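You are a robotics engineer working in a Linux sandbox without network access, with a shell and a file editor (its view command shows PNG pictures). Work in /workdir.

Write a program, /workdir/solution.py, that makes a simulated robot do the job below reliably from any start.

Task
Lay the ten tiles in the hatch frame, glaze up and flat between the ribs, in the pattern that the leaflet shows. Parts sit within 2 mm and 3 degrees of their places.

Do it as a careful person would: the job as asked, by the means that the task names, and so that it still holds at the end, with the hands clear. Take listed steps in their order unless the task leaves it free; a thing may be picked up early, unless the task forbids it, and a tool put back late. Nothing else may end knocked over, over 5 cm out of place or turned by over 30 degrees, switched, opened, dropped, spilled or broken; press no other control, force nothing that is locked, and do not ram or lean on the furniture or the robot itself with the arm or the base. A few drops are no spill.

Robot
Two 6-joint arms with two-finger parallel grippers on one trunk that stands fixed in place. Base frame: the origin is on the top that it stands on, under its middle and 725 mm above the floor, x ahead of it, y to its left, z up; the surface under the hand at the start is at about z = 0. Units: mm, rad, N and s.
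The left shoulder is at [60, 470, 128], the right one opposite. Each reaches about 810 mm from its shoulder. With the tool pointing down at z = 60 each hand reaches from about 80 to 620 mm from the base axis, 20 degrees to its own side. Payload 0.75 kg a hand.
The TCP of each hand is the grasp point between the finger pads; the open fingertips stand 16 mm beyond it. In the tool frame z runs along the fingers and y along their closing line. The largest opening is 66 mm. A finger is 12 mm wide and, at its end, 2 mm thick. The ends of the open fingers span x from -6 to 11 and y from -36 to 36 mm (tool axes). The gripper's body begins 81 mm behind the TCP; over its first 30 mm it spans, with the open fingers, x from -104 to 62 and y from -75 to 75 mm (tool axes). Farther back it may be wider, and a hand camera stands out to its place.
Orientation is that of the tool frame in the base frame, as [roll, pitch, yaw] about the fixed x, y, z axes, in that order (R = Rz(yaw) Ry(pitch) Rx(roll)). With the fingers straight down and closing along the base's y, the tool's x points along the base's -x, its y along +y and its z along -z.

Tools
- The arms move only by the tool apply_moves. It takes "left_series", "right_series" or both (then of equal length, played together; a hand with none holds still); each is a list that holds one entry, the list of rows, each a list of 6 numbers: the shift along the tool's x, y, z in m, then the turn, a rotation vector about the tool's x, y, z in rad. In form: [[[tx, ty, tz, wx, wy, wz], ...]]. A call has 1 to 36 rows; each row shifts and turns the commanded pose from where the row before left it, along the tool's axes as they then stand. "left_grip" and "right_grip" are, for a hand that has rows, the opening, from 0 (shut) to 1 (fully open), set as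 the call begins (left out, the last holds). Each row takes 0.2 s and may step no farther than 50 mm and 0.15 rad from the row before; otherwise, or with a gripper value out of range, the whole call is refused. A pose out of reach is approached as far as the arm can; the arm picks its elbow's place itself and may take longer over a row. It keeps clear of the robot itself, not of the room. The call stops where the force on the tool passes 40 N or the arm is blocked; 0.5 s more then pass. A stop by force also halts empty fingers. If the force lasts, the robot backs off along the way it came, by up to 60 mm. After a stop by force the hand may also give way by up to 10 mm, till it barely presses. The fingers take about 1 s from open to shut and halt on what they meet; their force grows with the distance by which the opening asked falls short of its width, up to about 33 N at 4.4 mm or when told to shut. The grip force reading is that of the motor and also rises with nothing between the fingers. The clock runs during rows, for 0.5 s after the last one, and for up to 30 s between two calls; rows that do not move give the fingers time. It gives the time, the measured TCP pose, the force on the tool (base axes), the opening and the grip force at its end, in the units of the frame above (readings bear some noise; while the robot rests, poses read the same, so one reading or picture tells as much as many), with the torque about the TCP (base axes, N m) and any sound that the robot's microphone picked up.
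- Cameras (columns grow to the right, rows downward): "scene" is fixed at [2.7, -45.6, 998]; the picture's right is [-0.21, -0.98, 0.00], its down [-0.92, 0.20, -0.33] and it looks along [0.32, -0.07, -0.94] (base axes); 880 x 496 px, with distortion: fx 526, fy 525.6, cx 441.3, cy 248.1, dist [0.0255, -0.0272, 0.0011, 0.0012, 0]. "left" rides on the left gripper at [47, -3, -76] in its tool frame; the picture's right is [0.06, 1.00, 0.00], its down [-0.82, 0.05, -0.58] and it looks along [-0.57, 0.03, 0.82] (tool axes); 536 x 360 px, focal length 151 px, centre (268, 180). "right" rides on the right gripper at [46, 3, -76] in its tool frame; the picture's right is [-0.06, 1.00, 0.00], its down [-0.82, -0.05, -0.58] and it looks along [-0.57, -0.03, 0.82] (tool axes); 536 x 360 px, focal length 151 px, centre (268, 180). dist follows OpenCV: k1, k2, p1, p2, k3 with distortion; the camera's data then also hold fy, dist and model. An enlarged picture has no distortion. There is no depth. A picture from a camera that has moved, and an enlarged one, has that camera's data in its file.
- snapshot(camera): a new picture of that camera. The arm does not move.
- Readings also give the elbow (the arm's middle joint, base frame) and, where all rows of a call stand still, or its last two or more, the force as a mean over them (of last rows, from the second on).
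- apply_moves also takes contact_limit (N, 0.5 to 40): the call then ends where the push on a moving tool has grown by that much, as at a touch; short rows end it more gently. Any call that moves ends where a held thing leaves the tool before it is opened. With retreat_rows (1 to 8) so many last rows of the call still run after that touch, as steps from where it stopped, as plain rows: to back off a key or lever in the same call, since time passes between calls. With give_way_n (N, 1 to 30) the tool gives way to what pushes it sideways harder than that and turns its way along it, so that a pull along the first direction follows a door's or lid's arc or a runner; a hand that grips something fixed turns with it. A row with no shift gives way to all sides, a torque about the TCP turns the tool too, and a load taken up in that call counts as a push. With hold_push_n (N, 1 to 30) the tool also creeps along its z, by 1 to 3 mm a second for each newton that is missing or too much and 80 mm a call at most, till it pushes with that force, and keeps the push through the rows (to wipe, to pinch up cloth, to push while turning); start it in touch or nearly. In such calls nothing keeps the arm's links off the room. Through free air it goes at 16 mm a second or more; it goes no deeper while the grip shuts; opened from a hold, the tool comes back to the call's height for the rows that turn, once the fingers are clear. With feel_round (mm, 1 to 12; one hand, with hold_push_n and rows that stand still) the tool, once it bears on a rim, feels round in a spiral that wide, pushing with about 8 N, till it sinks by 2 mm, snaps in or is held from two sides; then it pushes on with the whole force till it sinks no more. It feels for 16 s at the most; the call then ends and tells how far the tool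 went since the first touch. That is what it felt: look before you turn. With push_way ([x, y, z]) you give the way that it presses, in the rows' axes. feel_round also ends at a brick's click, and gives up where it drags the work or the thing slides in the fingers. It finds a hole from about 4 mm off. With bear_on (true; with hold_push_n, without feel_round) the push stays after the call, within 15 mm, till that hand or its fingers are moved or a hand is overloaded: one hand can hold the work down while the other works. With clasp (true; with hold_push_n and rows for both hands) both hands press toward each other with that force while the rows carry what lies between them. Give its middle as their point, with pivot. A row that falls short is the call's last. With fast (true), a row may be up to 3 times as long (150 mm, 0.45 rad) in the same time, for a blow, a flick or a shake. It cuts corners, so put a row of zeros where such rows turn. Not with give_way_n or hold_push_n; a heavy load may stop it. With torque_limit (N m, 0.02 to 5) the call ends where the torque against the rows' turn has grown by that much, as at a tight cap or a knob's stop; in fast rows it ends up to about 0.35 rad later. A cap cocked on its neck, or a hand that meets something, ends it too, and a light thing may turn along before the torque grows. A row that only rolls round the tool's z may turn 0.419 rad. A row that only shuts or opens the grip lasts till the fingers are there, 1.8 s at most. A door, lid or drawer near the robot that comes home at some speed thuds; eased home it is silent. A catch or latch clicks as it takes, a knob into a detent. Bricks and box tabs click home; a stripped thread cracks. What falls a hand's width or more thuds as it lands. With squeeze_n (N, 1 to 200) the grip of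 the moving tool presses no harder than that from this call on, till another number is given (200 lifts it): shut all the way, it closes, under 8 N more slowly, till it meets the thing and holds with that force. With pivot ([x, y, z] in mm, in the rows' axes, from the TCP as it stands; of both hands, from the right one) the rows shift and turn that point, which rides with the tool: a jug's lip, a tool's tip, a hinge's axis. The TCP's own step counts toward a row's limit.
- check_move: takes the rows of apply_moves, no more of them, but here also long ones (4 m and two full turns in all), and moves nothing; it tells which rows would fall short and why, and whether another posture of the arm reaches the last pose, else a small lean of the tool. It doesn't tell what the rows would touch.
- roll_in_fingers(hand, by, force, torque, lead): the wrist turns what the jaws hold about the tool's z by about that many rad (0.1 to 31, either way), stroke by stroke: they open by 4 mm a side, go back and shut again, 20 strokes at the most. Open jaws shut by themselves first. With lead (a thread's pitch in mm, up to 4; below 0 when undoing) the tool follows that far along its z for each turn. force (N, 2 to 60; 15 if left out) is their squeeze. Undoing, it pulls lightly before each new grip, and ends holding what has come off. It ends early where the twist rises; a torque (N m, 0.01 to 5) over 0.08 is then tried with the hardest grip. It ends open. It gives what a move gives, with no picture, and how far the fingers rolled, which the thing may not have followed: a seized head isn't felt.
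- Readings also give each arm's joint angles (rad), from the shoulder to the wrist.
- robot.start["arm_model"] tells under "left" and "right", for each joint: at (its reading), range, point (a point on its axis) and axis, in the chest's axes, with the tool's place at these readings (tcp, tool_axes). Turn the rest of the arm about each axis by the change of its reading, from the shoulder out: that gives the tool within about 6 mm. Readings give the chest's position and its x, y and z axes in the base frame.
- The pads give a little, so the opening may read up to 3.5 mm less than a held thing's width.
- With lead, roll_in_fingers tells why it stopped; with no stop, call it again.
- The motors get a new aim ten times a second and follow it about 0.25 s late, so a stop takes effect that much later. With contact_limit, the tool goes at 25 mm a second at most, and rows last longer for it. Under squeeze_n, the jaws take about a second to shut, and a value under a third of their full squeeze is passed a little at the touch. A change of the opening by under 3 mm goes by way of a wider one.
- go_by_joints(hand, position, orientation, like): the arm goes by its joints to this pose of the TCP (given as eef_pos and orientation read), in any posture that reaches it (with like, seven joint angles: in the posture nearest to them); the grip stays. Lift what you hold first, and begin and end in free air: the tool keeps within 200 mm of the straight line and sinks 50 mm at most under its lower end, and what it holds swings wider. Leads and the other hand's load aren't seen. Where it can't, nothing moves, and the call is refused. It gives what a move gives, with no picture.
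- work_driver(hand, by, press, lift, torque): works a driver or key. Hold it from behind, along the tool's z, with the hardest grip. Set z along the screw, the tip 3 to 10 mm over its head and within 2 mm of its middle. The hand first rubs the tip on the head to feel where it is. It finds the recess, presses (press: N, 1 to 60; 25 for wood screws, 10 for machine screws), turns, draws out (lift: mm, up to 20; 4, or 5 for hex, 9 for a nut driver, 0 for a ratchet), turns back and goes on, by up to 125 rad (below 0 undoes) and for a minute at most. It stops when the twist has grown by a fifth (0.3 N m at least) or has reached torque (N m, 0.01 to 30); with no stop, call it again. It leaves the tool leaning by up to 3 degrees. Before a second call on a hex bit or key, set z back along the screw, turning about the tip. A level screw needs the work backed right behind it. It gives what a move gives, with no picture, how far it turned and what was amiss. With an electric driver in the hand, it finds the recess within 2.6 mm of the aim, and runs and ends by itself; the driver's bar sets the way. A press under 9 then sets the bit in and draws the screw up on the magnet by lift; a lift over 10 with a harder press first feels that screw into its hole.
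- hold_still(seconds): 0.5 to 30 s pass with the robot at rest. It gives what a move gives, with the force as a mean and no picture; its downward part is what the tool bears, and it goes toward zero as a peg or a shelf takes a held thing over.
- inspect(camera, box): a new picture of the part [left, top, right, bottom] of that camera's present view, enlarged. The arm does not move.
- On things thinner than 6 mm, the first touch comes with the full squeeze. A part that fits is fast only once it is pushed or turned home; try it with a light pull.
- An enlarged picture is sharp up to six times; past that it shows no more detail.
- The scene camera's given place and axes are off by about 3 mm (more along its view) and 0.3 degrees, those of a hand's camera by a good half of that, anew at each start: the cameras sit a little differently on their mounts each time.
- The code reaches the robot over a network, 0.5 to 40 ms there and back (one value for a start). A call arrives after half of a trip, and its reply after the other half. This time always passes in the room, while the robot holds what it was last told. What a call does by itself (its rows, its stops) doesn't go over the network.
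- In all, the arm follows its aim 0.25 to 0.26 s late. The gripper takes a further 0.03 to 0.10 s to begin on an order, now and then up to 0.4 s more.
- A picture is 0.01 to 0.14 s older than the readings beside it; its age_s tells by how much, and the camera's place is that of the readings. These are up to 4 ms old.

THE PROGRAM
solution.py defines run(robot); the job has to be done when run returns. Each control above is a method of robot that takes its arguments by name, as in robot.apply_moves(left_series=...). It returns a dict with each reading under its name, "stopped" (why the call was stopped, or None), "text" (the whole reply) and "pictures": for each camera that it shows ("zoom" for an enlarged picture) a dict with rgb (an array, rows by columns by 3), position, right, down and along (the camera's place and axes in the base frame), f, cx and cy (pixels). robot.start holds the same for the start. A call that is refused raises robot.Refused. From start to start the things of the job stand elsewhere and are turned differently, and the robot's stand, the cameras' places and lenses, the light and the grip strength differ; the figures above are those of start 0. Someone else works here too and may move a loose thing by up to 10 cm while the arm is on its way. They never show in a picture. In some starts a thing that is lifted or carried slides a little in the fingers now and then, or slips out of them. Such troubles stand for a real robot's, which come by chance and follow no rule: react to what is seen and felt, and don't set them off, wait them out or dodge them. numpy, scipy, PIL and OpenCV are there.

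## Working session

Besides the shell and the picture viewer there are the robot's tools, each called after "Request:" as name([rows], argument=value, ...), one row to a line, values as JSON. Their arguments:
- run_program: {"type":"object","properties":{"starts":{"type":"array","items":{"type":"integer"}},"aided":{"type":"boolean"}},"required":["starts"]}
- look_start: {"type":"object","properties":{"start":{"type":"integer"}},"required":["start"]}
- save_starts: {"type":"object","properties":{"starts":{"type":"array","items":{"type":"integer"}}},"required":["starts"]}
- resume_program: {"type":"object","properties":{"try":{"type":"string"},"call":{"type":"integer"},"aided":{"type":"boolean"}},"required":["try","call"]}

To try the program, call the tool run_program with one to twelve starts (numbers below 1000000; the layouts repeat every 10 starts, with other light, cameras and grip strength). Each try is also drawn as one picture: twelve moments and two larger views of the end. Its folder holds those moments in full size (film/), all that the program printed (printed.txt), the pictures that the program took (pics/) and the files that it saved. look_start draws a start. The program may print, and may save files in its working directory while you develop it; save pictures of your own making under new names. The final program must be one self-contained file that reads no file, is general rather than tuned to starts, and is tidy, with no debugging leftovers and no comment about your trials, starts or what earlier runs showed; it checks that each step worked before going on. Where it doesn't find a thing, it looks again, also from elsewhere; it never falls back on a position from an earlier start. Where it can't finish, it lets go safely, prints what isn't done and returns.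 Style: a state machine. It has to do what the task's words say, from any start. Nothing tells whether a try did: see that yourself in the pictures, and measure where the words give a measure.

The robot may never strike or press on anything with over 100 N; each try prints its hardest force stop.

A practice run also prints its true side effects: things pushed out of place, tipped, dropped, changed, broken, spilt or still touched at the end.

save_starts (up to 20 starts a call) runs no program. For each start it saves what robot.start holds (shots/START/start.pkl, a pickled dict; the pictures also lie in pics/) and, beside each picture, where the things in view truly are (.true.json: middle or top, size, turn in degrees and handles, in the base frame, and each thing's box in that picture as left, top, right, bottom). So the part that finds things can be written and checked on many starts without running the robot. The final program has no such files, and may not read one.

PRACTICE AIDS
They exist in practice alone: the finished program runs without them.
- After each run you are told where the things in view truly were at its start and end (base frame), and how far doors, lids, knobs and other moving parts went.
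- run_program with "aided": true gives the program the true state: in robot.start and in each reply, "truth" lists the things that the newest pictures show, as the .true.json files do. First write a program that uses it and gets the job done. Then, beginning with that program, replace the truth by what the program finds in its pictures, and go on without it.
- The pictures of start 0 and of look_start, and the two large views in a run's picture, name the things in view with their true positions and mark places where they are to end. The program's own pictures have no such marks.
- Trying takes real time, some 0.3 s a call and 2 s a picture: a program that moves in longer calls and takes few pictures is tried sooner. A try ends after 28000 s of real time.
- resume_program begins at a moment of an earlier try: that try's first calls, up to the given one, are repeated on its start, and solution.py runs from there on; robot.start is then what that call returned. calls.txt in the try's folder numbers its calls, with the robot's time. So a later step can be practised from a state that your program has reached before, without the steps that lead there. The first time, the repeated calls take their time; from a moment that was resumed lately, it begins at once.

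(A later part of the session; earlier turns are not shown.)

```bash
cd /workdir && cat src/a_geom.py src/b_find.py
```

```text
"""Lays ten tiles in the hatch frame in the leaflet's pattern.

The scene camera tells roughly where things lie. Every grasp and every release is then aimed with
the hand's own camera, by fitting the known outlines of tile, frame and fingers to its pictures.
Units: mm, rad, s. Poses are 4 x 4 matrices; a twist is [shift, rotation vector].
"""
from collections import namedtuple
from copy import copy
from itertools import product

import cv2
import numpy as np
from scipy.ndimage import gaussian_filter1d, grey_opening, maximum_filter1d
from scipy.spatial.transform import Rotation

# ---------------------------------------------------------------- the job

# Tile and frame axes: origin under the middle, x along the long side, z up.
# The frame's y points to its orange tab.
THICK = 10.0
GLAZES = {"yellow": (49, 49), "blue": (49, 49), "black": (49, 23), "red": (49, 23),
          "teal": (101, 49), "cream": (101, 49)}
# A tile that has fallen on its face shows its bare back, and goes by "red back" and the like.
SIZES = {**GLAZES, **{colour + " back": size for colour, size in GLAZES.items()}}
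ROUNDING = 1.45  # of a tile's top edges
BORDER = 5.05  # from a square tile's side to its white line
FLOOR, RIDGE, RIM = 8.4, 12.0, 13.4
CREST, WALL = 11.0, 11.7  # heights of a rib's light line, and of the top of the rim's inner wall
INNER = (103.1, 77.1)
OUTER = (109.0, 83.0)
RIBS = [((-52, -26), (-52, 78)), ((0, -78), (0, 78)), ((52, -78), (52, 26)),
        ((26, -78), (26, -26)), ((-52, 26), (104, 26)), ((-104, -26), (52, -26)),
        ((-52, 52), (0, 52))]

# The places, in the leaflet's order.
Slot = namedtuple("Slot", "colour x y yaw")
QUARTER = np.pi / 2
SLOTS = [Slot("yellow", 26, 0, 0), Slot("blue", -26, 0, 0),
         Slot("black", -26, 65, 0), Slot("red", -26, 39, 0),
         Slot("red", 39, -52, QUARTER), Slot("black", 13, -52, QUARTER),
         Slot("teal", 52, 52, 0), Slot("teal", -52, -52, 0),
         Slot("cream", -78, 26, QUARTER), Slot("cream", 78, -26, QUARTER)]


def glaze_name(colour):
    return colour.split()[0]


# ---------------------------------------------------------------- poses

def turn(vector):
    return Rotation.from_rotvec(vector).as_matrix()


def turn_of(matrix):
    return Rotation.from_matrix(matrix).as_rotvec()


def pose(position=(0, 0, 0), rotation=np.eye(3)):
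    T = np.eye(4)
    T[:3, :3], T[:3, 3] = rotation, position
    return T


def flat(x, y, yaw, z=0.0):
    return pose((x, y, z), turn((0, 0, yaw)))


def raised(T, height):
    return pose((0, 0, height)) @ T


def inverse(T):
    return pose(-T[:3, :3].T @ T[:3, 3], T[:3, :3].T)


def twist(x):
    return pose(x[:3], turn(x[3:]))


def twist_of(T):
    return np.r_[T[:3, 3], turn_of(T[:3, :3])]


def adjoint(T):
    """Turns a twist in a thing's axes into one in those of a part that it carries at T."""
    R = T[:3, :3].T
    return np.block([[R, R @ np.cross(np.eye(3), T[:3, 3]).T], [0 * R, R]])


def carry(T, points):
    return np.asarray(points, float) @ T[:3, :3].T + T[:3, 3]


def yaw_of(T):
    return np.arctan2(T[1, 0], T[0, 0])


def wrapped(angle):
    return (angle + np.pi) % (2 * np.pi) - np.pi


def level(T, z=0.0):
    return flat(*T[:2, 3], yaw_of(T), z)


def apart(A, B):
    """Distance of two poses, seen from above."""
    return np.linalg.norm(A[:2, 3] - B[:2, 3])


def slot_pose(slot):
    return flat(slot.x, slot.y, slot.yaw, FLOOR)


def corners(half, z=0.0):
    return np.array([[a * half[0], b * half[1], z] for a, b in ((-1, -1), (1, -1), (1, 1), (-1, 1))])


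def outline(half, z=0.0):
    points = corners(half, z)
    return list(zip(points, np.roll(points, -1, 0)))


def along(segments, step, inset=0.0):
    """Evenly spaced points on line segments, with the segments' directions."""
    points, ways = [], []
    for a, b in segments:
        a, b = np.array(a, float), np.array(b, float)
        way = (b - a) / np.linalg.norm(b - a)
        a, b = a + inset * way, b - inset * way
        count = max(1, round(np.linalg.norm(b - a) / step))
        points += [a + (b - a) * (k + 0.5) / count for k in range(count)]
        ways += [way] * count
    return np.array(points), np.array(ways)


# ---------------------------------------------------------------- pictures

class Picture:
    """A picture with its lens. `hidden` marks the pixels that the fingers cover."""

    def __init__(self, data):
        self.rgb = np.asarray(data["rgb"], np.float32)
        self.f = np.array([data["f"], data.get("fy", data["f"])])
        self.centre = np.array([data["cx"], data["cy"]]) - 0.5
        self.dist = data.get("dist")
        u, _, vt = np.linalg.svd(np.array([data["right"], data["down"], data["along"]]).T)
        self.place = pose(data["position"], u @ vt)
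        self.hidden = np.zeros(self.rgb.shape[:2], bool)

    def grey(self):
        """The colour of the light: that of the picture's least coloured parts."""
        light = (self.rgb[::5, ::5].reshape(-1, 3) / 255) ** 2.2
        light = light[(light.min(1) > 0.04) & (light.max(1) < 0.9)]
        shares, grey = light / light.mean(1, keepdims=True), np.ones(3)
        for limit in (0.3, 0.15, 0.08):
            near = shares[np.abs(shares - grey).max(1) < limit]
            grey = np.median(near, 0) if len(near) else grey
        return grey

    def project(self, T, points):
        """Pixels of the points of a thing whose pose in the camera's axes is T."""
        X = carry(T, points)
        u = np.clip(X[..., :2] / np.maximum(X[..., 2:], 1.0), -8, 8)
        if self.dist is not None:
            k1, k2, p1, p2, k3 = self.dist
            x, y = u[..., 0], u[..., 1]
            r2 = x * x + y * y
            held = np.minimum(r2, 1.5)
            gain = 1 + held * (k1 + held * (k2 + held * k3))
            u = np.stack([x * gain + 2 * p1 * x * y + p2 * (r2 + 2 * x * x),
                          y * gain + 2 * p2 * x * y + p1 * (r2 + 2 * y * y)], -1)
        return u * self.f + self.centre

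    def sample(self, pixels):
        """Colours at a 2-d array of pixels; NaN where nothing is seen."""
        image = np.where(self.hidden[..., None], np.float32(np.nan), self.rgb)
        return cv2.remap(image, pixels.astype(np.float32), None, cv2.INTER_LINEAR,
                         borderMode=cv2.BORDER_CONSTANT, borderValue=(np.nan,) * 3)


# ---------------------------------------------------------------- finding things roughly

TABLE = (0, 630, -720, 720)  # the part of the table that is searched: x from, to, y from, to
# Of the log colour against the table's grey: hue, its allowance, the range of saturation and the least value.
HUES = {"teal": (179, 25, 0.2, 9, -1.2), "blue": (116, 28, 0.1, 9, -1.2), "red": (-13, 15, 0.22, 9, -1.2),
        "yellow": (-75, 20, 0.19, 9, -1.2), "cream": (-75, 30, 0.06, 0.26, -0.05),
        "orange": (-45, 14, 0.4, 9, -1.2), "back": (-54, 13, 0.122, 0.33, -0.7)}


def over_frame(frame, points):
    return (np.abs(carry(inverse(frame), points)[..., :2]) < OUTER).all(-1)


class Plan:
    """A picture redrawn as a map of the table, seen from straight above."""

    def __init__(self, picture, camera, frame, area=TABLE, step=2.0, height=8.0):
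        self.origin, self.step = np.array([area[0], area[2]]), step
        self.camera, self.height = camera, height
        x, y = np.meshgrid(np.arange(area[0], area[1], step), np.arange(area[2], area[3], step))
        points = np.dstack([x, y, np.full_like(x, height)])
        rgb = picture.sample(picture.project(inverse(camera), points))
        self.seen = np.isfinite(rgb[..., 0]) & (carry(inverse(camera), points)[..., 2] > 20)
        self.seen &= (x >= TABLE[0]) & (x < TABLE[1]) & (y >= TABLE[2]) & (y < TABLE[3])
        self.on_frame = np.zeros_like(self.seen) if frame is None else over_frame(frame, points)
        self.log = np.log(np.nan_to_num(rgb) + 2)
        known = self.log[self.seen]
        if len(known):
            bright = known.mean(1)
            self.log -= np.median(known[bright >= np.percentile(bright, 35)], 0)
        smooth = cv2.GaussianBlur(self.log, (0, 0), 0.8)
        red, blue = smooth[..., 0] - smooth[..., 1], smooth[..., 2] - smooth[..., 1]
        self.hue, self.saturation = np.degrees(np.arctan2(blue, red)), np.hypot(red, blue)
        self.value = smooth.mean(2)
        self.sharp = edge_field(self.log, ~self.seen, 0.7, 0.06)

    def mask(self, colour):
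        if colour == "black":  # the frame's floor is darker than the table
            return self.seen & (self.value < np.where(self.on_frame, -0.77, -0.55)) & (self.saturation < 0.2)
        hue, allowance, low, high, darkest = HUES[colour.split()[-1]]
        return (self.seen & (np.abs((self.hue - hue + 180) % 360 - 180) < allowance)
                & (self.saturation > low) & (self.saturation < high) & (self.value > darkest))

    def at(self, layer, points):
        cells = np.round((points[:, :2] - self.origin) / self.step).astype(int)
        cells = np.clip(cells, 0, np.array(layer.shape[1::-1]) - 1)
        return layer[cells[:, 1], cells[:, 0]]

    def patches(self, colour):
        """Pose, size and fullness of the rectangles round the patches of one colour."""
        mask = self.mask(colour).astype(np.uint8)
        brush = np.ones((int(5 / self.step) | 1,) * 2, np.uint8)
        if colour in ("blue", "yellow", "back"):
            mask = cv2.morphologyEx(mask, cv2.MORPH_CLOSE, brush, iterations=2)
        if colour != "back":
            mask = cv2.morphologyEx(mask, cv2.MORPH_OPEN, brush)
        for contour in cv2.findContours(mask, cv2.RETR_EXTERNAL, cv2.CHAIN_APPROX_SIMPLE)[0]:
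            centre, size, angle = cv2.minAreaRect(contour)
            if max(size) * self.step > 12:
                yaw = np.radians(angle + (90 if size[0] < size[1] else 0))
                yield (flat(*(self.origin + self.step * np.array(centre)), yaw),
                       self.step * (np.sort(size)[::-1] + 1),
                       cv2.contourArea(contour) / max(1, size[0] * size[1]))

    def tiles(self, colour, slack=1.0):
        """Poses of the tiles of one colour that are seen whole, the likeliest first."""
        size, found = np.array(SIZES[colour]), []
        for place, extent, fullness in self.patches(colour):
            excess, flank = extent - size - 2, 6 * apart(place, self.camera) / self.camera[2, 3]
            misfit = np.abs(excess - np.clip(excess, 0, flank)) / (5 + 0.09 * size) / slack
            if misfit.max() > 1 or fullness < 0.68:
                continue
            ring = carry(place, along(outline(extent / 2 + 7), 5)[0])
            light = self.at(self.seen, ring) & (self.at(self.value, ring) > -0.5)
            if light.mean() > (0.8 if colour == "black" else 0.5):
                found.append((misfit.sum() + 4 * (2 - fullness - light.mean()), place))
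        return [place for _, place in sorted(found, key=lambda entry: entry[0])]

    def standing(self, glaze):
        """A tile that stands on a long side shows a thin band of glaze beside a bare stripe. Gives the
        middle of each such band, with x toward the stripe, and how much of the stripe shows."""
        length, width = SIZES[glaze]
        line, bare, found = along([((0, -0.3 * length, 0), (0, 0.3 * length, 0))], 2)[0], self.mask("back"), []
        for band, extent, fullness in self.patches(glaze):
            if 0.6 * length < extent[0] < 1.4 * length and extent[1] < 0.85 * width and fullness > 0.5:
                sides = [band @ flat(0, 0, yaw) @ pose((extent[1] / 2, 0, 0)) for yaw in (QUARTER, -QUARTER)]
                shares = [np.any([self.at(bare, carry(side, line + (k / 2, 0, 0))) for k in range(8)], 0).mean()
                          for side in sides]
                contrast = np.linalg.norm(self.at(self.log, carry(band @ flat(0, 0, QUARTER), line)))
                found.append((contrast, sides[np.argmax(shares)], np.ptp(shares)))
        return [entry[1:] for entry in sorted(found, key=lambda entry: -entry[0])]

    def outlines(self, yaw):
        """For each cell, how much sharp edges round a grey face speak for a black tile there, or against it.
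        That also holds where the tile mirrors a lamp, but not on the frame, whose ribs look the same."""
        reach = int(30 / self.step)
        kernel = np.zeros((2 * reach + 1,) * 2, np.float32)
        for sign, side in zip((-1, 1, -1, 1), outline(np.array(SIZES["black"]) / 2)):
            cells = np.round(carry(flat(0, 0, yaw), along([side], 1, 2)[0]) / self.step).astype(int) + reach
            np.add.at(kernel, (cells[:, 1], cells[:, 0]), sign / 4 / len(cells))
        edges = cv2.filter2D(self.sharp @ np.float32([np.cos(2 * yaw), np.sin(2 * yaw)]), -1, kernel)
        tinted = cv2.blur(np.float32(self.seen & (self.saturation > 0.2)), (reach, reach))
        return 2.5 * (edges - 0.5 * tinted - 0.35) * ~self.on_frame

    def shows(self, colour, place):
        """Whether enough of what is seen of a tile at `place` has its colour, or a black one has its outline."""
        points = carry(place, np.vstack([along(outline(np.array(SIZES[colour]) * k), 4)[0] for k in (0.2, 0.4)]))
        share = self.at(self.mask(colour), points).sum() / max(8, self.at(self.seen, points).sum())
        return (share > (0.25 if colour in GLAZES else 0.6)
                or colour == "black" and self.at(self.outlines(yaw_of(place)), place[None, :3, 3])[0] > 0.25)

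    def guesses(self, colour, known):
        """Poses at which a tile best covers what shows of its colour, apart from the `known` tiles,
        each with a score. This also finds one that gleams, is cut off or lies against others."""
        def box(place, margin):
            points = carry(place, corners(np.array(SIZES[colour]) / 2 + margin))[:, :2]
            return np.round(points / self.step).astype(np.int32)

        layer = np.where(self.seen, self.mask(colour), 0.3).astype(np.float32)
        unclaimed = np.ones_like(layer)
        for other, place in known:
            if other == colour:
                cv2.fillConvexPoly(layer, box(pose((*-self.origin, 0)) @ place, 2), 0.2)
            if SIZES[other] == SIZES[colour]:
                cv2.fillConvexPoly(unclaimed, box(pose((*-self.origin, 0)) @ place, 5), 0)
        reach, scores = int(70 / self.step), []
        yaws = np.arange(24) * np.pi / 24
        for yaw in yaws:
            inner, outer = (cv2.fillConvexPoly(np.zeros((2 * reach + 1,) * 2, np.float32),
                                               box(flat(0, 0, yaw), margin) + reach, 1) for margin in (0, 9))
            score = cv2.filter2D(layer, -1, inner / inner.sum() - (outer - inner) / (outer - inner).sum())
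            scores.append(score + self.outlines(yaw) * unclaimed if colour == "black" else score)
        best, found = np.max(scores, 0), []
        while best.max() > 0.33 and len(found) < 3:
            row, column = np.unravel_index(best.argmax(), best.shape)
            yaw = yaws[np.argmax([score[row, column] for score in scores])]
            place = flat(*(self.origin + self.step * np.array([column, row])), yaw, self.height - THICK)
            found.append((place, best.max()))
            cv2.circle(best, (int(column), int(row)), int(0.6 * SIZES[colour][0] / self.step), 0, -1)
        return found

    def frame(self):
        """The frame's pose, from its orange tab and the straight edges that go with it."""
        field = edge_field(self.log, ~self.seen, 0.7)
        points, ways = along(frame_lines(), 8)
        shifts = np.mgrid[-15:16:3, -15:16:3].reshape(2, -1).T
        best, best_score = None, 0.3
        for tab, extent, _ in self.patches("orange"):
            if not 20 < extent[0] < 70 or extent[1] > 35:
                continue
            for yaw in np.radians(np.arange(0, 360, 2)):
                if abs(np.cos(yaw - yaw_of(tab))) < 0.8:
                    continue
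                place = flat(*tab[:2, 3], yaw) @ pose((0, -OUTER[1] - 9, 0))
                spots = (carry(place, points)[:, :2] + shifts[:, None]).reshape(-1, 2)
                twice = 2 * (yaw + np.arctan2(ways[:, 1], ways[:, 0]))
                scores = -(self.at(field, spots).reshape(len(shifts), -1, 2)
                           * np.c_[np.cos(twice), np.sin(twice)]).sum(2).mean(1)
                if scores.max() > best_score:
                    best, best_score = pose((*shifts[scores.argmax()], 0)) @ place, scores.max()
        return best


def frame_lines():
    ribs = [((*a, RIDGE - 1.5), (*b, RIDGE - 1.5)) for a, b in RIBS]
    return ribs + outline(np.add(INNER, OUTER) / 2, RIM - 1)


def edge_field(log, hidden, blur, faint=0.012):
    """For each pixel, the doubled direction across its edge, of length 0 (none) to 1 (clear)."""
    smooth = cv2.GaussianBlur(log, (0, 0), blur)
    gx, gy = cv2.Sobel(smooth, cv2.CV_32F, 1, 0) / 8, cv2.Sobel(smooth, cv2.CV_32F, 0, 1) / 8
    xx, yy, xy = (gx * gx).mean(2), (gy * gy).mean(2), (gx * gy).mean(2)
    field = np.dstack([xx - yy, 2 * xy]) / (xx + yy + faint ** 2)[..., None]
    field[cv2.dilate(hidden.astype(np.uint8), np.ones((5, 5))) > 0] = 0
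    return cv2.GaussianBlur(field, (0, 0), 1.2)
```

```bash
cd /workdir && cat src/c_fit.py
```

```text
# ---------------------------------------------------------------- fitting outlines to pictures

# Points on a thing's edges, 1 mm apart, the edges' ways, their outward sides, weights and a detector.
Edges = namedtuple("Edges", "points ways sides weights detect")
# The pose in the camera's axes, its covariance, and how many points were seen and agree.
Fit = namedtuple("Fit", "pose spread seen agree")
STRIDE = 0.5  # px between the samples across an edge
PITCH = 6.0  # px between the places where an edge is crossed
SCATTER = 1.0  # px; more than one point's noise, since neighbouring points share their errors
UP = np.array([0.0, 0.0, 1.0])


def spread_of(shift, height, tilt, yaw):
    return np.diag(np.array([shift, shift, height, tilt, tilt, yaw], float) ** 2)


def sound(fit, share, least):
    return fit.agree >= max(least, share * fit.seen)


def merit(fit):
    return fit.agree - 0.6 * fit.seen


def surprise(T, expected, spread):
    """The squared distance of a pose from the one expected, in units of its covariance."""
    error = twist_of(inverse(expected) @ T)
    return error @ np.linalg.solve(spread, error)


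def slope_of(profiles):
    return gaussian_filter1d(profiles, 1.5, axis=1, order=1, truncate=3) / STRIDE


def light_of(rgb):
    return (rgb / 255) ** 2.2


def either_side(signal, scales):
    """The means of a signal over some 2 mm inside and outside of each sample."""
    inside, outside = np.zeros_like(signal), np.zeros_like(signal)
    for k, scale in enumerate(scales):
        near, far = (int(round(v)) for v in np.array([0.4, 2.2]) * max(scale, 1.5) / STRIDE)
        window = np.r_[np.zeros(far + near + 1), np.ones(far - near) / (far - near)]
        inside[k], outside[k] = (np.convolve(np.nan_to_num(signal[k]), w, "same") for w in (window, window[::-1]))
    return inside, outside


# A detector takes the colours across an edge and the px per mm. It gives a response that peaks
# at the edge, and a gate from 0 to 1 for how well the surroundings suit that edge.

def brightening(profiles, _):
    return slope_of(np.log(profiles.mean(2) + 30)) / 0.07, 1.0


def shade_end(profiles, _):
    """The end of a dark wall. What is lighter than the ground before it counts as that ground."""
    log = np.log(profiles.mean(2) + 30)
    ground = np.nan_to_num(np.fmax.reduce(log[:, :log.shape[1] // 3], 1, keepdims=True), nan=9)
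    return slope_of(np.minimum(log, ground + 0.08)) / 0.04, 1.0


def band_end(profiles, scales):
    """The end of a light band; thin lines don't count."""
    log = np.log(profiles.mean(2) + 30)
    bands = [grey_opening(np.nan_to_num(row), int(2.6 * scale / STRIDE) + 1) for row, scale in zip(log, scales)]
    return -slope_of(bands + 0 * log) / 0.07, 1.0


def light_line(profiles, scales):
    log = np.log(profiles.mean(2) + 30)
    widths = np.maximum(1.1, 0.6 * scales) / STRIDE
    return np.array([-gaussian_filter1d(row, width, order=2, truncate=3) * width ** 2 / 0.02
                     for row, width in zip(log, widths)]), 1.0


def black_end(profiles, scales):
    light = light_of(profiles).mean(2) + 0.006
    inside, outside = either_side(light, scales)
    gate = np.clip((outside / (inside + 1e-6) - 1.1) / 0.5, 0, 1)
    return slope_of(light) / np.nan_to_num(light).mean(1, keepdims=True).clip(0.01) / 0.08, gate


def face_end(profiles, _):
    """The end of a smooth face, be it darker or, where it mirrors a lamp, lighter than what follows."""
    change = np.sqrt((slope_of(np.log(profiles + 25)) ** 2).mean(2))
    known = np.nan_to_num(change, nan=1)
    grain = 3 * np.percentile(known[:, :known.shape[1] // 2], 30) + 0.015
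    before = np.roll(maximum_filter1d(known, 17, axis=1), 15, axis=1)
    return change / grain, np.clip(2 - before / grain, 0, 1)


def tint_end(glaze, grey):
    """A detector for the end of a glaze's tint, which neither shadows nor reflections change much."""
    def tint_of(rgb):
        light = light_of(rgb) / grey
        return light - light.mean(-1, keepdims=True)

    strength = np.linalg.norm(tint_of(glaze)) + 1e-4
    hue = tint_of(glaze) / strength

    def detect(profiles, scales):
        tint = tint_of(profiles) / strength
        off_hue = np.abs(tint @ np.cross(hue, np.ones(3) / np.sqrt(3)))
        signal = np.maximum(0, tint @ hue - np.maximum(0, 1.5 * off_hue - 0.2))
        inside, outside = either_side(signal, scales)
        return -slope_of(signal) / 0.06, np.clip(((inside - outside) / (inside + 0.05) - 0.25) / 0.35, 0, 1)
    return detect


def thinned(picture, T, edges):
    """The edge points that are in the picture, evenly spaced there."""
    at = picture.project(T, edges.points)
    run = np.cumsum(np.linalg.norm(picture.project(T, edges.points + edges.ways) - at, axis=1))
    keep = (np.diff(run // PITCH, prepend=0) > 0) & (edges.weights > 0)
    keep &= ((at > 0) & (at < picture.hidden.shape[::-1])).all(1)
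    return Edges(*(part[keep] for part in edges[:4]), edges.detect)


def cross_edges(picture, T, edges, reach):
    """Looks across each edge point. Gives the pixel shift per twist, and the candidates:
    for each its point's number, its offset in px and its strength."""
    at = picture.project(T, edges.points)
    tangent = picture.project(T, edges.points + edges.ways) - at
    tangent /= np.linalg.norm(tangent, axis=1)[:, None]
    normal = np.c_[-tangent[:, 1], tangent[:, 0]]
    scales = ((picture.project(T, edges.points + edges.sides) - at) * normal).sum(1)
    normal *= np.where(scales < 0, -1, 1)[:, None]
    steps = np.arange(-reach - 14, reach + 14.1, STRIDE)
    pixels = (at[:, None, None] + steps[:, None, None] * normal[:, None, None]
              + np.linspace(-0.6, 0.6, 7)[:, None] * PITCH * tangent[:, None, None])
    profiles = picture.sample(pixels.reshape(len(at), -1, 2)).reshape(len(at), -1, 7, 3).mean(2)
    response, gate = edges.detect(profiles, np.clip(np.abs(scales), 0.3, 5))
    strength = np.nan_to_num(np.maximum(response, 0) / (1 + np.abs(response)) * gate)
    a, b, c = response[:, :-2], response[:, 1:-1], response[:, 2:]
    i, k = np.nonzero((b > a) & (b >= c) & (strength[:, 1:-1] > 0.15) & (np.abs(steps[1:-1]) <= reach))
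    offsets = steps[k + 1] + STRIDE * 0.5 * (a - c)[i, k] / (a - 2 * b + c)[i, k]
    X = carry(T, edges.points)
    pull = np.c_[normal, -(normal * X[:, :2]).sum(1) / X[:, 2]] * picture.f[0] / X[:, 2:] @ T[:3, :3]
    seen = np.isfinite(response[:, len(steps) // 2])
    return np.c_[pull, np.cross(edges.points, pull)], i, offsets, strength[i, k + 1], seen


def fit_outline(picture, start, spread, edges_at, reaches):
    """The pose near `start` (covariance `spread`) at which the most edge points agree with the
    picture. edges_at(T) lists the edges to be seen at the pose T."""
    root, T, rng = np.linalg.cholesky(spread), start, np.random.default_rng(0)
    for reach in reaches:
        rows, offsets, strengths, worths, owners, seen = [], [], [], [], [], 0
        for edges in edges_at(T):
            edges = thinned(picture, T, edges)
            if len(edges.points):
                J, i, offset, strength, visible = cross_edges(picture, T, edges, reach)
                rows.append(J[i] @ root)
                offsets.append(offset)
                strengths.append(strength)
                worths.append(edges.weights[i])
                owners.append(i + 10000 * len(rows))
                seen += edges.weights[visible].sum()
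        if sum(map(len, rows)) < 6:
            return Fit(start, spread, seen, 0)
        A, d, w, worths, owners = map(np.concatenate, (rows, offsets, strengths, worths, owners))
        prior = np.linalg.solve(root, twist_of(inverse(T) @ start))
        d, w = d - A @ prior, w * worths

        def score(X, width):
            return np.exp(-0.5 * ((X @ A.T - d) / width) ** 2) @ w - 0.5 * (X ** 2).sum(1)

        picks = rng.choice(len(d), (1500 if reach > 4 else 50, 7), p=w ** 2 / (w ** 2).sum())
        B = A[picks].transpose(0, 2, 1)
        X = np.linalg.solve(B @ A[picks] + 0.25 * np.eye(6), B @ d[picks][..., None])[..., 0]
        X = np.vstack([-prior, X[np.argsort(-score(X, 1.2))[:25]]])
        for width in (1.5, 1.2, 1.0, 0.8, 0.8, 0.8):
            trust = w * np.exp(-0.5 * ((X @ A.T - d) / width) ** 2) / SCATTER ** 2
            H = (A.T * trust[:, None]) @ A + np.eye(6)
            X = np.linalg.solve(H, ((trust * d) @ A)[..., None])[..., 0]
        best = score(X, 0.8).argmax()
        T = T @ twist(root @ (X[best] + prior))
    close = np.abs(A @ X[best] - d) < 1.2
    agree = sum(dict(zip(owners[close], worths[close])).values())
    return Fit(T, root @ np.linalg.inv(H[best]) @ root.T, seen, agree)


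def box_points(colour, margin=0.0):
    half = np.array(SIZES[colour]) / 2 + margin
    return np.vstack([corners(half), corners(half, THICK)])


def cover(picture, tiles, margin):
    """A mask of what some tiles hide, given as (colour, pose in the camera's axes)."""
    mask = np.zeros(picture.hidden.shape, np.uint8)
    for colour, T in tiles:
        pixels = picture.project(T, box_points(colour, margin))
        cv2.fillConvexPoly(mask, cv2.convexHull(np.round(pixels).astype(np.int32)), 1)
    return mask > 0


def glaze_of(picture, T, colour):
    """The colour that the picture shows on a tile at the pose T; None if too little is seen."""
    half = np.array(SIZES[colour]) / 2 - 2.5
    x, y = np.meshgrid(np.linspace(-half[0], half[0], 24), np.linspace(-half[1], half[1], 14))
    rgb = picture.sample(picture.project(T, np.dstack([x, y, 0 * x + THICK]))).reshape(-1, 3)
    rgb = rgb[np.isfinite(rgb[:, 0])]
    return np.median(rgb, 0) if len(rgb) > 25 else None


def is_dark(picture, T):
    """Whether the face of a black tile at the pose T is much darker than the picture as a whole."""
    face = glaze_of(picture, T, "black")
    return face is not None and face.mean() < 0.62 * np.median(picture.rgb[~picture.hidden].mean(1))


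def edges_of(segments, eye, inset):
    """Points on level edges, their ways, outward sides, and the slant at which `eye` sees them:
    above zero it looks over the edge from inside."""
    points, ways = along(segments, 1.0, inset)
    sides = np.cross(ways, UP)
    return points, ways, sides, ((points - eye) * sides).sum(1) / (eye[2] - points[:, 2])


def tile_edges(picture, T, colour, near=0.15):
    """A tile's rounded top edge, and the white border of a square one. The sides that face the
    camera are less sharp, and have the weight `near`."""
    glaze, eye, half = glaze_of(picture, T, colour), inverse(T)[:3, 3], np.array(SIZES[colour]) / 2
    if glaze is None:
        return []
    points, ways, sides, slant = edges_of(outline(half, THICK), eye, 2.5)
    inward = 0.08 + ROUNDING * (1 + slant - np.hypot(1, slant)) * np.where(slant > 0, 1, 0.5)
    far = slant > -0.06

    def group(inward, weights, detect):
        return Edges(points - inward[:, None] * sides, ways, sides, weights, detect)

    if colour == "black":
        inside, outside = picture.sample(picture.project(T, [points - 3 * sides, points + 2 * sides])).mean(2)
        dark = far & ~(inside > outside)
        return [group(inward + 0.07, 0.6 * dark, black_end),
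                group(np.where(dark, inward + 0.27, ROUNDING - 0.1), np.where(far, 1 - 0.6 * dark, 2 * near), face_end)]
    groups = [group(inward, np.where(far, 1, near), tint_end(glaze, picture.grey()))]
    if colour in ("blue", "yellow"):
        points, ways, sides, _ = edges_of(outline(half - BORDER, THICK), eye, 2.5)
        groups.append(Edges(points, ways, sides, np.ones(len(points)), light_line))
    return groups


def fit_tile(picture, colour, start, spread, reaches=(14, 4, 3)):
    return fit_outline(picture, start, spread, lambda T: tile_edges(picture, T, colour), reaches)


def frame_edges(picture, T, laid):
    """Ribs, rim and the tiles `laid`, given as (colour, pose in the frame)."""
    eye = inverse(T)[:3, 3]
    covered = cover(picture, [(colour, T @ place) for colour, place in laid], 1.0)

    def clear(points, ways, sides, weights, detect):
        u = np.clip(np.round(picture.project(T, points)).astype(int), 0, np.array(covered.shape[::-1]) - 1)
        return Edges(points, ways, sides, weights * ~covered[u[:, 1], u[:, 0]], detect)

    points, ways, sides, slant = edges_of([((*a, CREST), (*b, CREST)) for a, b in RIBS], eye, 0)
    between_crossings = np.abs((points * ways).sum(1) % 26 - 13) < 10
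    groups = [clear(points, ways, sides, 1.0 * between_crossings, light_line)]
    points, ways, sides, slant = edges_of(outline(INNER, WALL), eye, 4)
    groups.append(clear(points, ways, sides, np.clip(slant / 0.2, 0, 1), shade_end))
    points, ways, sides, slant = edges_of(outline(OUTER, RIM), eye, 4)
    groups.append(clear(points, ways, sides, np.full(len(points), 0.3), band_end))
    for colour, place in laid:
        R = place[:3, :3].T
        groups += [Edges(carry(place, e.points), e.ways @ R, e.sides @ R, 0.3 * e.weights, e.detect)
                   for e in tile_edges(picture, T @ place, colour, near=0)]
    return groups


def fit_frame(picture, start, spread, laid=(), reaches=(14, 5, 3)):
    return fit_outline(picture, start, spread, lambda T: frame_edges(picture, T, laid), reaches)


def sweep_frame(picture, start, spread, seed):
    """Searches widely for the pose at which the frame's lines run along edges of the picture."""
    field = edge_field(np.log(picture.rgb + 10), picture.hidden, 1.0)
    points, ways = along(frame_lines(), 9)
    rng, mean = np.random.default_rng(seed), np.zeros(6)
    for blur, count in zip((14, 11, 8, 6, 5, 4, 3, 2, 1.5), (5000, *[1200] * 8)):
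        draws = rng.multivariate_normal(mean, spread, count)
        R = (start[:3, :3] @ turn(draws[:, 3:])).transpose(0, 2, 1)
        X, E = points @ R + carry(start, draws[:, :3])[:, None], ways @ R
        u = X[..., :2] / np.maximum(X[..., 2:], 1.0)
        t = E[..., :2] - u * E[..., 2:]
        g = cv2.remap(cv2.GaussianBlur(field, (0, 0), blur),
                      (u * picture.f + picture.centre).astype(np.float32), None, cv2.INTER_LINEAR)
        scores = -((g[..., 0] * (t[..., 0] ** 2 - t[..., 1] ** 2) + g[..., 1] * 2 * t[..., 0] * t[..., 1])
                   / (t ** 2).sum(-1)).sum(1)
        best = draws[np.argsort(-scores)[:40]]
        mean = best[:6].mean(0)
        spread = 1.2 * (best - mean).T @ (best - mean) / len(best)
    return start @ twist(mean)


# ---------------------------------------------------------------- the fingers in the picture

# A hand's axes: origin between the fingertips, x to the camera's side, y along the closing line,
# z up the fingers.
HAND = pose((2.3, 0, 16), np.diag([1.0, -1.0, -1.0]))  # in the tool's axes


def finger_line(gap, side):
    """A finger's outline in the hand's axes: knuckle, back, tip, inner edge and root."""
    points = np.array([[21, 55, 60], [21, 20, 57], [13, 20, 40], [5, 1.8, 0], [5, 0, 0],
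                       [-5, 0, 0], [-23.5, 5.5, 50], [-60, 0, 80], [-60, 300, 80], [5, 300, 70]])
    return (points + [0, gap / 2, 0]) * [1, side, 1]


def hide_fingers(picture, mount, gap):
    mask = np.zeros(picture.hidden.shape, np.uint8)
    for side in (-1, 1):
        pixels = picture.project(inverse(mount), finger_line(gap, side))
        cv2.fillPoly(mask, [np.round(pixels).astype(np.int32)], 1)
    picture.hidden = cv2.dilate(mask, np.ones((5, 5))) > 0


def fit_fingers(picture, mount, gap):
    """The hand's pose in the camera's axes, from the outline of its fingertips."""
    groups = []
    for side in (-1, 1):
        back, outer, a, b, inner = finger_line(gap, side)[2:7]
        for segment, weight in (((outer + 0.4 * (back - outer), outer), 0.5), ((a, b), 1),
                                ((b, b + 0.5 * (inner - b)), 0.5)):
            points, ways = along([segment], 1.0, inset=1.5)
            sides = side * np.cross(ways, points - mount[:3, 3])
            sides /= np.linalg.norm(sides, axis=1)[:, None]
            groups.append(Edges(points, ways, sides, np.full(len(points), weight), brightening))
    return fit_outline(picture, inverse(mount), spread_of(3, 3, 0.003, 0.003), lambda T: groups, (45, 8, 3))
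```

```bash
cd /workdir && cat src/d_arm.py
```

```text
# ---------------------------------------------------------------- the arms

JOINTS = [0, 1, 3, 4, 5, 6]  # of the seven angles that are read, these move
OPEN = 66.0
WRIST = (0, 0, 216)  # in the hand's axes
REACH = 601.0  # of the wrist from the shoulder, with the elbow still a little bent
EASY_REACH = 580.0
NEAREST = 195.0  # to its own base that a hand travels
TRUNK = np.eye(4)
# In the hand's axes: points of gripper and wrist, and how far each must keep from the trunk's axis.
GUARDS = np.array([(x, side * y, z, distance) for side in (-1, 1) for x, y, z, distance in (
    (-2, 39, 42, 73), (-3, 55, 108, 57), (53, 5, 131, 32), (-95, 5, 171, 35), (-49, 13, 252, 45), (73, 9, 269, 10))])
TRAVEL = 45.0  # height of the fingertips on the way
CLOSE_VIEW = [103, 0, 433, 222]  # the part of a hand's picture that shows the work
TIP_VIEW = [198, 110, 338, 204]


def trunk_room(*hands):
    return min((np.linalg.norm(carry(hand, GUARDS[:, :3])[:, :2], axis=1) - GUARDS[:, 3]).min() for hand in hands)


def kept_off(target, post, distance):
    """The pose, shifted straight away from a post as far as it takes to keep a distance."""
    outward = np.r_[target[:2, 3] - post[:2, 3], 0]
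    return pose(outward * max(0, distance / np.linalg.norm(outward) - 1)) @ target


class Chain:
    """An arm's geometry as the robot gives it, from the joints to the hand."""

    def __init__(self, start, name):
        model, chest = start["arm_model"][name], np.array(start["chest position"], float)
        self.at = np.array(model["at"])[JOINTS]
        self.points = np.array(model["point"])[JOINTS] + chest
        self.axes = np.array(model["axis"], float)[JOINTS]
        self.axes /= np.linalg.norm(self.axes, axis=1)[:, None]
        self.limits = np.array(model["range"])[JOINTS]
        u, _, vt = np.linalg.svd(np.array(model["tool_axes"]).T)
        self.hand = pose(np.array(model["tcp"]) + chest, u @ vt) @ HAND

    def forward(self, q):
        """The hand's pose, and where each joint's axis lies and points."""
        T, points, axes = np.eye(4), [], []
        for point, axis, R in zip(self.points, self.axes, turn(self.axes * (q - self.at)[:, None])):
            points.append(carry(T, point))
            axes.append(T[:3, :3] @ axis)
            T = T @ pose(point - R @ point, R)
        return T @ self.hand, np.array(points), np.array(axes)

    def jacobian(self, q, point=None):
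        """Shift of a point that rides with the hand, and the hand's turn, for each joint."""
        T, points, axes = self.forward(q)
        point = T[:3, 3] if point is None else point
        return T, np.vstack([np.cross(axes, point - points).T, axes.T])

    def solve(self, target, q):
        """The joint angles near q for a pose of the hand; None if there are none."""
        weights = np.array([1, 1, 1, 300, 300, 300])
        for _ in range(40):
            T, J = self.jacobian(q)
            error = weights * np.r_[target[:3, 3] - T[:3, 3], turn_of(target[:3, :3] @ T[:3, :3].T)]
            if np.abs(error).max() < 0.005:
                return q
            J *= weights[:, None]
            step = np.linalg.solve(J.T @ J + 4 * np.eye(6), J.T @ error)
            q = q + step * min(1, 0.5 / np.abs(step).max())
        return None

    def posture(self, target, q):
        """Joint angles for any pose of the hand that points about downward, or None."""
        def bearing(T):
            return np.arctan2(*(T[:2, 3] - self.points[0, :2])[::-1])

        if np.linalg.norm(carry(target, WRIST) - self.points[1]) > REACH:
            return None
        now, q = self.forward(q)[0], q.copy()
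        swing = wrapped(bearing(target) - bearing(now))
        q[0] += np.sign(self.axes[0, 2]) * swing
        q[5] += np.sign(self.axes[5, 2]) * (yaw_of(target) - yaw_of(now) - swing)
        q = self.solve(target, q)
        return None if q is None else wrapped(q)

    def load(self, q):
        """A measure of the torque that the arm's weight puts on each joint."""
        T, points, axes = self.forward(q)
        masses = [((points[1] + points[2]) / 2, 2), ((points[2] + points[4]) / 2, 3),
                  (0.65 * points[4] + 0.35 * T[:3, 3], 6)]
        return np.array([sum(np.cross(UP, at - points[j]) @ axes[j] for at, reach in masses if j < reach)
                         for j in range(6)]) / 1000


class Calibration:
    """How the true joint angles differ from those read: an offset each and a bend under load.
    A Kalman filter learns both from the things that the hand's camera sees on the table."""

    def __init__(self, chain):
        self.chain = chain
        self.state = np.zeros(12)
        self.spread = np.diag(np.r_[0.02, 0.02, 0.03, 0.04, 0.05, 0.04, 0, 0.02, 0.04, 0.05, 0.05, 0] ** 2)

    def true(self, q):
        return q + self.state[:6] + self.state[6:] * self.chain.load(q)

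    def read(self, true):
        q = true - self.state[:6]
        for _ in range(2):
            q = q + true - self.true(q)
        return q

    def hand(self, q):
        return self.chain.forward(self.true(q))[0]

    def effect(self, q, place):
        """How a thing seen at `place` seems to move, in its own axes, with each state."""
        J = np.kron(np.eye(2), place[:3, :3].T) @ self.chain.jacobian(self.true(q), place[:3, 3])[1]
        return np.hstack([J, J * self.chain.load(q)])

    def doubt(self, q, place):
        J = self.effect(q, place)
        return J @ self.spread @ J.T + spread_of(1.0, 0.8, 0.008, 0.008)

    def learn(self, q, in_hand, place, spread):
        """A thing that lies at `place` was seen at `in_hand`, both together within `spread`."""
        self.spread = self.spread + np.diag(np.r_[np.full(6, 0.001), np.zeros(6)] ** 2)
        before, noise = self.state, spread + spread_of(0.7, 0.5, 0.005, 0.005)
        for _ in range(2):
            seen = self.hand(q) @ in_hand
            J = self.effect(q, seen)
            error = twist_of(inverse(seen) @ place) + J @ (self.state - before)
            S = J @ self.spread @ J.T + noise
            S = S + noise * max(0, error @ np.linalg.solve(S, error) / 8 - 1)
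            gain = self.spread @ J.T @ np.linalg.inv(S)
            self.state = before + gain @ error
        self.spread = self.spread - gain @ J @ self.spread


class Friction:
    """How far each joint comes to rest from its command. A Kalman filter learns it move by move.

    Its state is, in groups of six: the error of the commanded pose as it is kept here; each joint's
    sag under load; its dead band; the band's growth with load; its overshoot after a long way;
    and a remainder that holds only nearby."""

    NOISE = np.radians([0.1, 0.18, 0.25, 0.1, 0.14, 0.14])
    NEARBY = np.radians(0.15)

    def __init__(self, chain):
        self.chain, self.pivot = chain, None
        self.state = np.radians([[0] * 6, [0, 1.45, 0.9, 0, 0, 0], [0.16, 0.57, 0.55, 0.13, 0.15, 0.12],
                                 [0, 0.66, 0, 0, 0, 0], [0, 0.07, 0.15, 0, 0, 0], [0] * 6]).ravel()
        self.spread = np.diag(np.radians([[0] * 6, [0, 0.2, 0.5, 0, 0, 0], [0.04, 0.15, 0.1, 0.04, 0.04, 0.04],
                                          [0, 0.2, 0, 0, 0, 0], [0.05, 0.1, 0.1, 0.05, 0.05, 0.05],
                                          [0.15] * 6]).ravel() ** 2)

    def terms(self, q, change):
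        load, way = self.chain.load(q), np.clip(change / np.radians(0.02), -1, 1)
        parts = (load, -way, -way * np.abs(load), np.tanh(change / 0.1), np.ones(6))
        return np.hstack([np.diag(part) for part in parts])

    def command(self, q, change=np.zeros(6)):
        """The command that ends a change of the joints at q; without a change, that keeps them there."""
        return q - self.terms(q, change) @ self.state[6:]

    def doubt_command(self, hand, shift):
        self.pivot = hand[:3, 3]
        self.spread[:6], self.spread[:, :6] = 0, 0
        self.spread[:6, :6] = spread_of(shift, shift, 0.003 * shift, 0.003 * shift)

    def learn(self, start, q, end):
        """A move from `start` to q ended at `end`. Gives the correction of the commanded pose."""
        change, miss = q - start, end - q
        kept = np.r_[np.ones(30), np.full(6, np.exp(-np.abs(change).max() / 0.7 - 0.03))]
        self.state = self.state * kept
        self.spread = self.spread * np.outer(kept, kept) + np.diag(1 - kept ** 2) * self.NEARBY ** 2
        moved = (end - start) * np.sign(change) > np.radians(0.03)
        used = (np.abs(change) > np.radians(0.02)) & (moved | (miss * change < 0))
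        H = np.hstack([np.linalg.pinv(self.chain.jacobian(q, self.pivot)[1]), self.terms(q, change)])[used]
        S = H @ self.spread @ H.T + np.diag(self.NOISE[used] ** 2)
        S += np.diag(np.maximum(0, miss[used] ** 2 / 6 - np.diag(S)))
        gain = self.spread @ H.T @ np.linalg.inv(S)
        self.state, self.spread = self.state + gain @ miss[used], self.spread - gain @ H @ self.spread
        correction = pose(self.pivot) @ twist(self.state[:6]) @ pose(-self.pivot)
        self.state[:6] = 0
        return correction


class Halted(Exception):
    """The robot ended a move early."""


class Arm:
    """Moves one hand to poses in the base frame, and takes its pictures.

    The joints stick: each trails its command by a band of friction. A move therefore aims that
    far past its end and then relaxes to the middle of the band, where the joint stays put."""

    def __init__(self, robot, name):
        self.robot, self.name = robot, name
        self.chain = Chain(robot.start, name)
        self.calibration, self.friction = Calibration(self.chain), Friction(self.chain)
        self.shoulder = pose(self.chain.points[1])
        self.note(robot.start)
        self.command = self.chain.forward(self.friction.command(self.q))[0]
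        self.friction.doubt_command(self.command, 3.0)
        self.lens = Picture(robot.start["pictures"][name])
        self.mount = inverse(self.hand()) @ self.lens.place
        self.knows_fingers = False

    def note(self, reply):
        tool = pose(reply[self.name + "_eef_pos"],
                    Rotation.from_euler("xyz", reply[self.name + "_orientation"]).as_matrix())
        rough = np.array(reply[self.name + "_joint angles"])[JOINTS]
        exact = self.chain.solve(tool @ HAND, rough)
        self.q = rough if exact is None else exact
        self.gap = reply[self.name + "_finger_gap"]

    def hand(self):
        return self.calibration.hand(self.q)

    def camera(self):
        return self.hand() @ self.mount

    def look(self, box=CLOSE_VIEW):
        if box is None:
            picture = Picture(self.robot.snapshot(camera=self.name)["pictures"][self.name])
        else:
            picture = Picture(self.robot.inspect(camera=self.name, box=box)["pictures"]["zoom"])
        hide_fingers(picture, self.mount, self.gap)
        return picture

    def look_toward(self, point, points):
        """A close view that lies as far toward a point as it can while it still holds some others."""
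        wanted, *kept = self.lens.project(inverse(self.camera()), [point, *points])[:, 0]
        width = CLOSE_VIEW[2] - CLOSE_VIEW[0]
        left = np.clip(wanted - width / 2, max(kept) + 12 - width, min(kept) - 12)
        left = int(np.clip(left, 0, self.lens.rgb.shape[1] - width))
        return self.look([left, CLOSE_VIEW[1], left + width, CLOSE_VIEW[3]])

    def find_fingers(self):
        """Measures where the camera truly sits, from the open fingertips in its picture."""
        if self.knows_fingers or self.gap < OPEN - 2:
            return
        picture = self.look(TIP_VIEW)
        picture.hidden[:] = False
        fit = fit_fingers(picture, self.mount, OPEN)
        if sound(fit, 0.88, 30):
            self.mount, self.knows_fingers = inverse(fit.pose), True

    def joints(self, target, margin=0.03):
        """The readings at which the hand is at `target`, or None if it can't get there."""
        true = self.chain.posture(target, self.calibration.true(self.q))
        if true is None:
            return None
        q = self.calibration.read(true)
        inside = (q > self.chain.limits[:, 0] + margin) & (q < self.chain.limits[:, 1] - margin)
        return q if inside.all() else None

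    def play(self, poses, opening=None):
        """Commands the hand, as the readings know it, through some poses."""
        rows = []
        for target in poses:
            step = twist_of(inverse(self.command @ inverse(HAND)) @ target @ inverse(HAND))
            count = int(max(np.linalg.norm(step[:3]) / 49, np.linalg.norm(step[3:]) / 0.148)) + 1
            for k in range(count):
                shift = turn(-step[3:] * k / count) @ step[:3] / count
                rows.append([*map(float, shift / 1000), *map(float, step[3:] / count)])
            self.command = target
        grip = {} if opening is None else {self.name + "_grip": float(np.clip(opening / OPEN, 0, 1))}
        for part in np.array_split(np.array(rows), (len(rows) + 35) // 36):
            reply = self.robot.apply_moves(**{self.name + "_series": [part.tolist()]}, **grip)
            self.note(reply)
            if reply["stopped"] or "out of reach" in reply["text"]:
                self.halt(reply["stopped"] or "a pose was out of reach")

    def halt(self, reason):
        """After a move that was cut short, the robot counts its rows from where the hand is."""
        self.command = self.chain.forward(self.q)[0]
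        self.friction.doubt_command(self.command, 7.0)
        raise Halted(reason)

    def grip(self, opening):
        self.play([self.command] * (2 + int(abs(opening - self.gap) / 12)), opening)

    def way_to(self, q, speed):
        """Commands that lead to the readings q in a straight line that keeps off the arm's base and the trunk."""
        change = q - self.q
        ends = [self.chain.forward(k)[0] for k in (self.q, q)]
        length = np.linalg.norm(ends[1][:3, 3] - ends[0][:3, 3])
        count = int(max(length / speed, np.abs(change).max() / 0.55) * 1.25 / 0.2) + 1
        poses = []
        for share in np.sin(np.arange(1, count + 1) / count * np.pi / 2) ** 1.5:
            between = self.q + share * change
            point = pose(ends[0][:3, 3] + share * (ends[1][:3, 3] - ends[0][:3, 3]))
            for post, berth in ((self.shoulder, 250), (TRUNK, 230)):
                point = kept_off(point, post, min(berth, *(apart(end, post) for end in ends)))
            aim = self.chain.forward(self.friction.command(between, change))[0]
            aim[:3, 3] += point[:3, 3] - self.chain.forward(between)[0][:3, 3]
            poses.append(aim)
        return poses + poses[-1:]

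    def drive(self, q, speed=170.0, opening=None, touching=False):
        start = self.q
        self.play(self.way_to(q, speed) + [self.chain.forward(self.friction.command(q))[0]], opening)
        if np.linalg.norm((self.chain.forward(self.q)[0] - self.chain.forward(q)[0])[:3, 3]) > 28:
            self.friction = Friction(self.chain)
            self.halt("the hand ended far from its aim")
        if not touching:
            self.command = self.friction.learn(start, q, self.q) @ self.command

    def aim(self, target):
        q = self.joints(target)
        if q is None:
            raise Halted("out of reach")
        return q

    def go(self, target, speed=170.0, opening=None, touching=False):
        self.drive(self.aim(target), speed, opening, touching)

    def rub(self, target, strokes):
        """Presses on the way to `target` and swings the wrist, which draws the fingertips about."""
        q = self.aim(target)
        pressing = self.friction.command(q, q - self.q)
        J = self.chain.jacobian(self.calibration.true(q))[1][:2, 3:5]
        swings = [np.r_[0, 0, 0, np.linalg.solve(J, stroke), 0] for stroke in strokes]
        self.play(self.way_to(q, 20) + [self.chain.forward(pressing + swing)[0] for swing in swings])

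    def error(self, target):
        hand = self.hand()
        return np.r_[target[:3, 3] - hand[:3, 3], turn_of(target[:3, :3] @ hand[:3, :3].T)]

    def is_at(self, target, shift, height, tilt, yaw):
        return (np.abs(self.error(target)) < [shift, shift, height, tilt, tilt, yaw]).all()

    def settle(self, target, shift, height, tilt=0.015, yaw=0.005, tries=8):
        """Corrects toward the given bounds of `target`; False if something holds the hand up.
        The wrist has the least friction, so the big joints move only where they must."""
        bounds = np.array([shift, shift, height, tilt, tilt, yaw])
        friction, first = copy(self.friction), self.error(target) / bounds
        for moves in range(tries):
            error = self.error(target) / bounds
            if np.abs(error).max() < 1:
                break
            if moves >= 2 and first[2] < -1 and error[2] < min(-1, 0.75 * first[2]):
                self.friction = friction
                return False
            J = self.chain.jacobian(self.calibration.true(self.q))[1] / bounds[:, None]
            weights = np.array([5, 5, 2, 1, 1, 5])
            for big in ([], [0], [1], [2], [0, 1], [0, 2], [1, 2], [0, 1, 2]):
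                moving, change = big + [3, 4, 5], np.zeros(6)
                change[moving] = np.linalg.lstsq(weights[:, None] * J[:, moving], weights * error, None)[0]
                if np.abs(error - J @ change).max() < 0.8:
                    break
            self.drive(self.q + np.clip(change, -0.1, 0.1), 40)
        return True

    def rise(self, height, leeway=4.0):
        """Lifts the fingertips to a height, drawing in where the arm is too short for that."""
        hand = self.hand()
        if hand[2, 3] < height - leeway:
            self.go(self.within_reach(raised(hand, height - hand[2, 3])), 120)

    def within_reach(self, target):
        target = target.copy()
        wrist = carry(target, WRIST) - self.shoulder[:3, 3]
        allowed = np.sqrt((REACH - 3) ** 2 - wrist[2] ** 2)
        target[:2, 3] -= wrist[:2] * max(0, 1 - allowed / np.linalg.norm(wrist[:2]))
        return target

    def in_the_open(self, target):
        """The nearest pose in reach at which the hand can turn without meeting its own base or the trunk."""
        berth = 150 * (1 + np.hypot(*target[:2, 2]))
        for _ in range(4):
            target = self.within_reach(kept_off(kept_off(target, self.shoulder, NEAREST), TRUNK, berth))
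        return target

    def off_trunk(self, target):
        """The nearest pose that clears the trunk, both truly and as the robot reckons."""
        q = self.joints(target)
        read = np.eye(4) if q is None else inverse(target) @ self.chain.forward(q)[0]
        while trunk_room(target, target @ read) < 6:
            target = kept_off(target, TRUNK, apart(target, TRUNK) + 3)
        return self.within_reach(target)

    def leaning(self, target):
        """The pose, leant a little about the fingertips where that spares the arm a full stretch."""
        wrist = carry(target, WRIST) - self.shoulder[:3, 3]
        angle = np.clip((np.linalg.norm(wrist) - EASY_REACH) / WRIST[2], 0, 0.07)
        axis = np.cross(wrist, UP) / np.linalg.norm(wrist[:2])
        return pose(target[:3, 3], turn(angle * axis) @ target[:3, :3])

    def travel(self, target, opening=None):
        """Goes to `target` over everything that lies on the table."""
        unsure = 2.5 * np.sqrt(self.calibration.doubt(self.q, flat(*target[:2, 3], 0))[2, 2])
        clear = TRAVEL + unsure
        if apart(self.hand(), target) > 25:
            self.rise(clear, 8)
        if apart(self.hand(), self.in_the_open(self.hand())) > 10:
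            self.go(self.in_the_open(self.hand()), 120)
        target = kept_off(self.within_reach(raised(target, max(0, clear - target[2, 3]))), self.shoulder, NEAREST)
        self.go(self.in_the_open(target), opening=opening)
        if apart(self.off_trunk(target), self.in_the_open(target)) > 8:
            self.go(self.off_trunk(target), 80)
```

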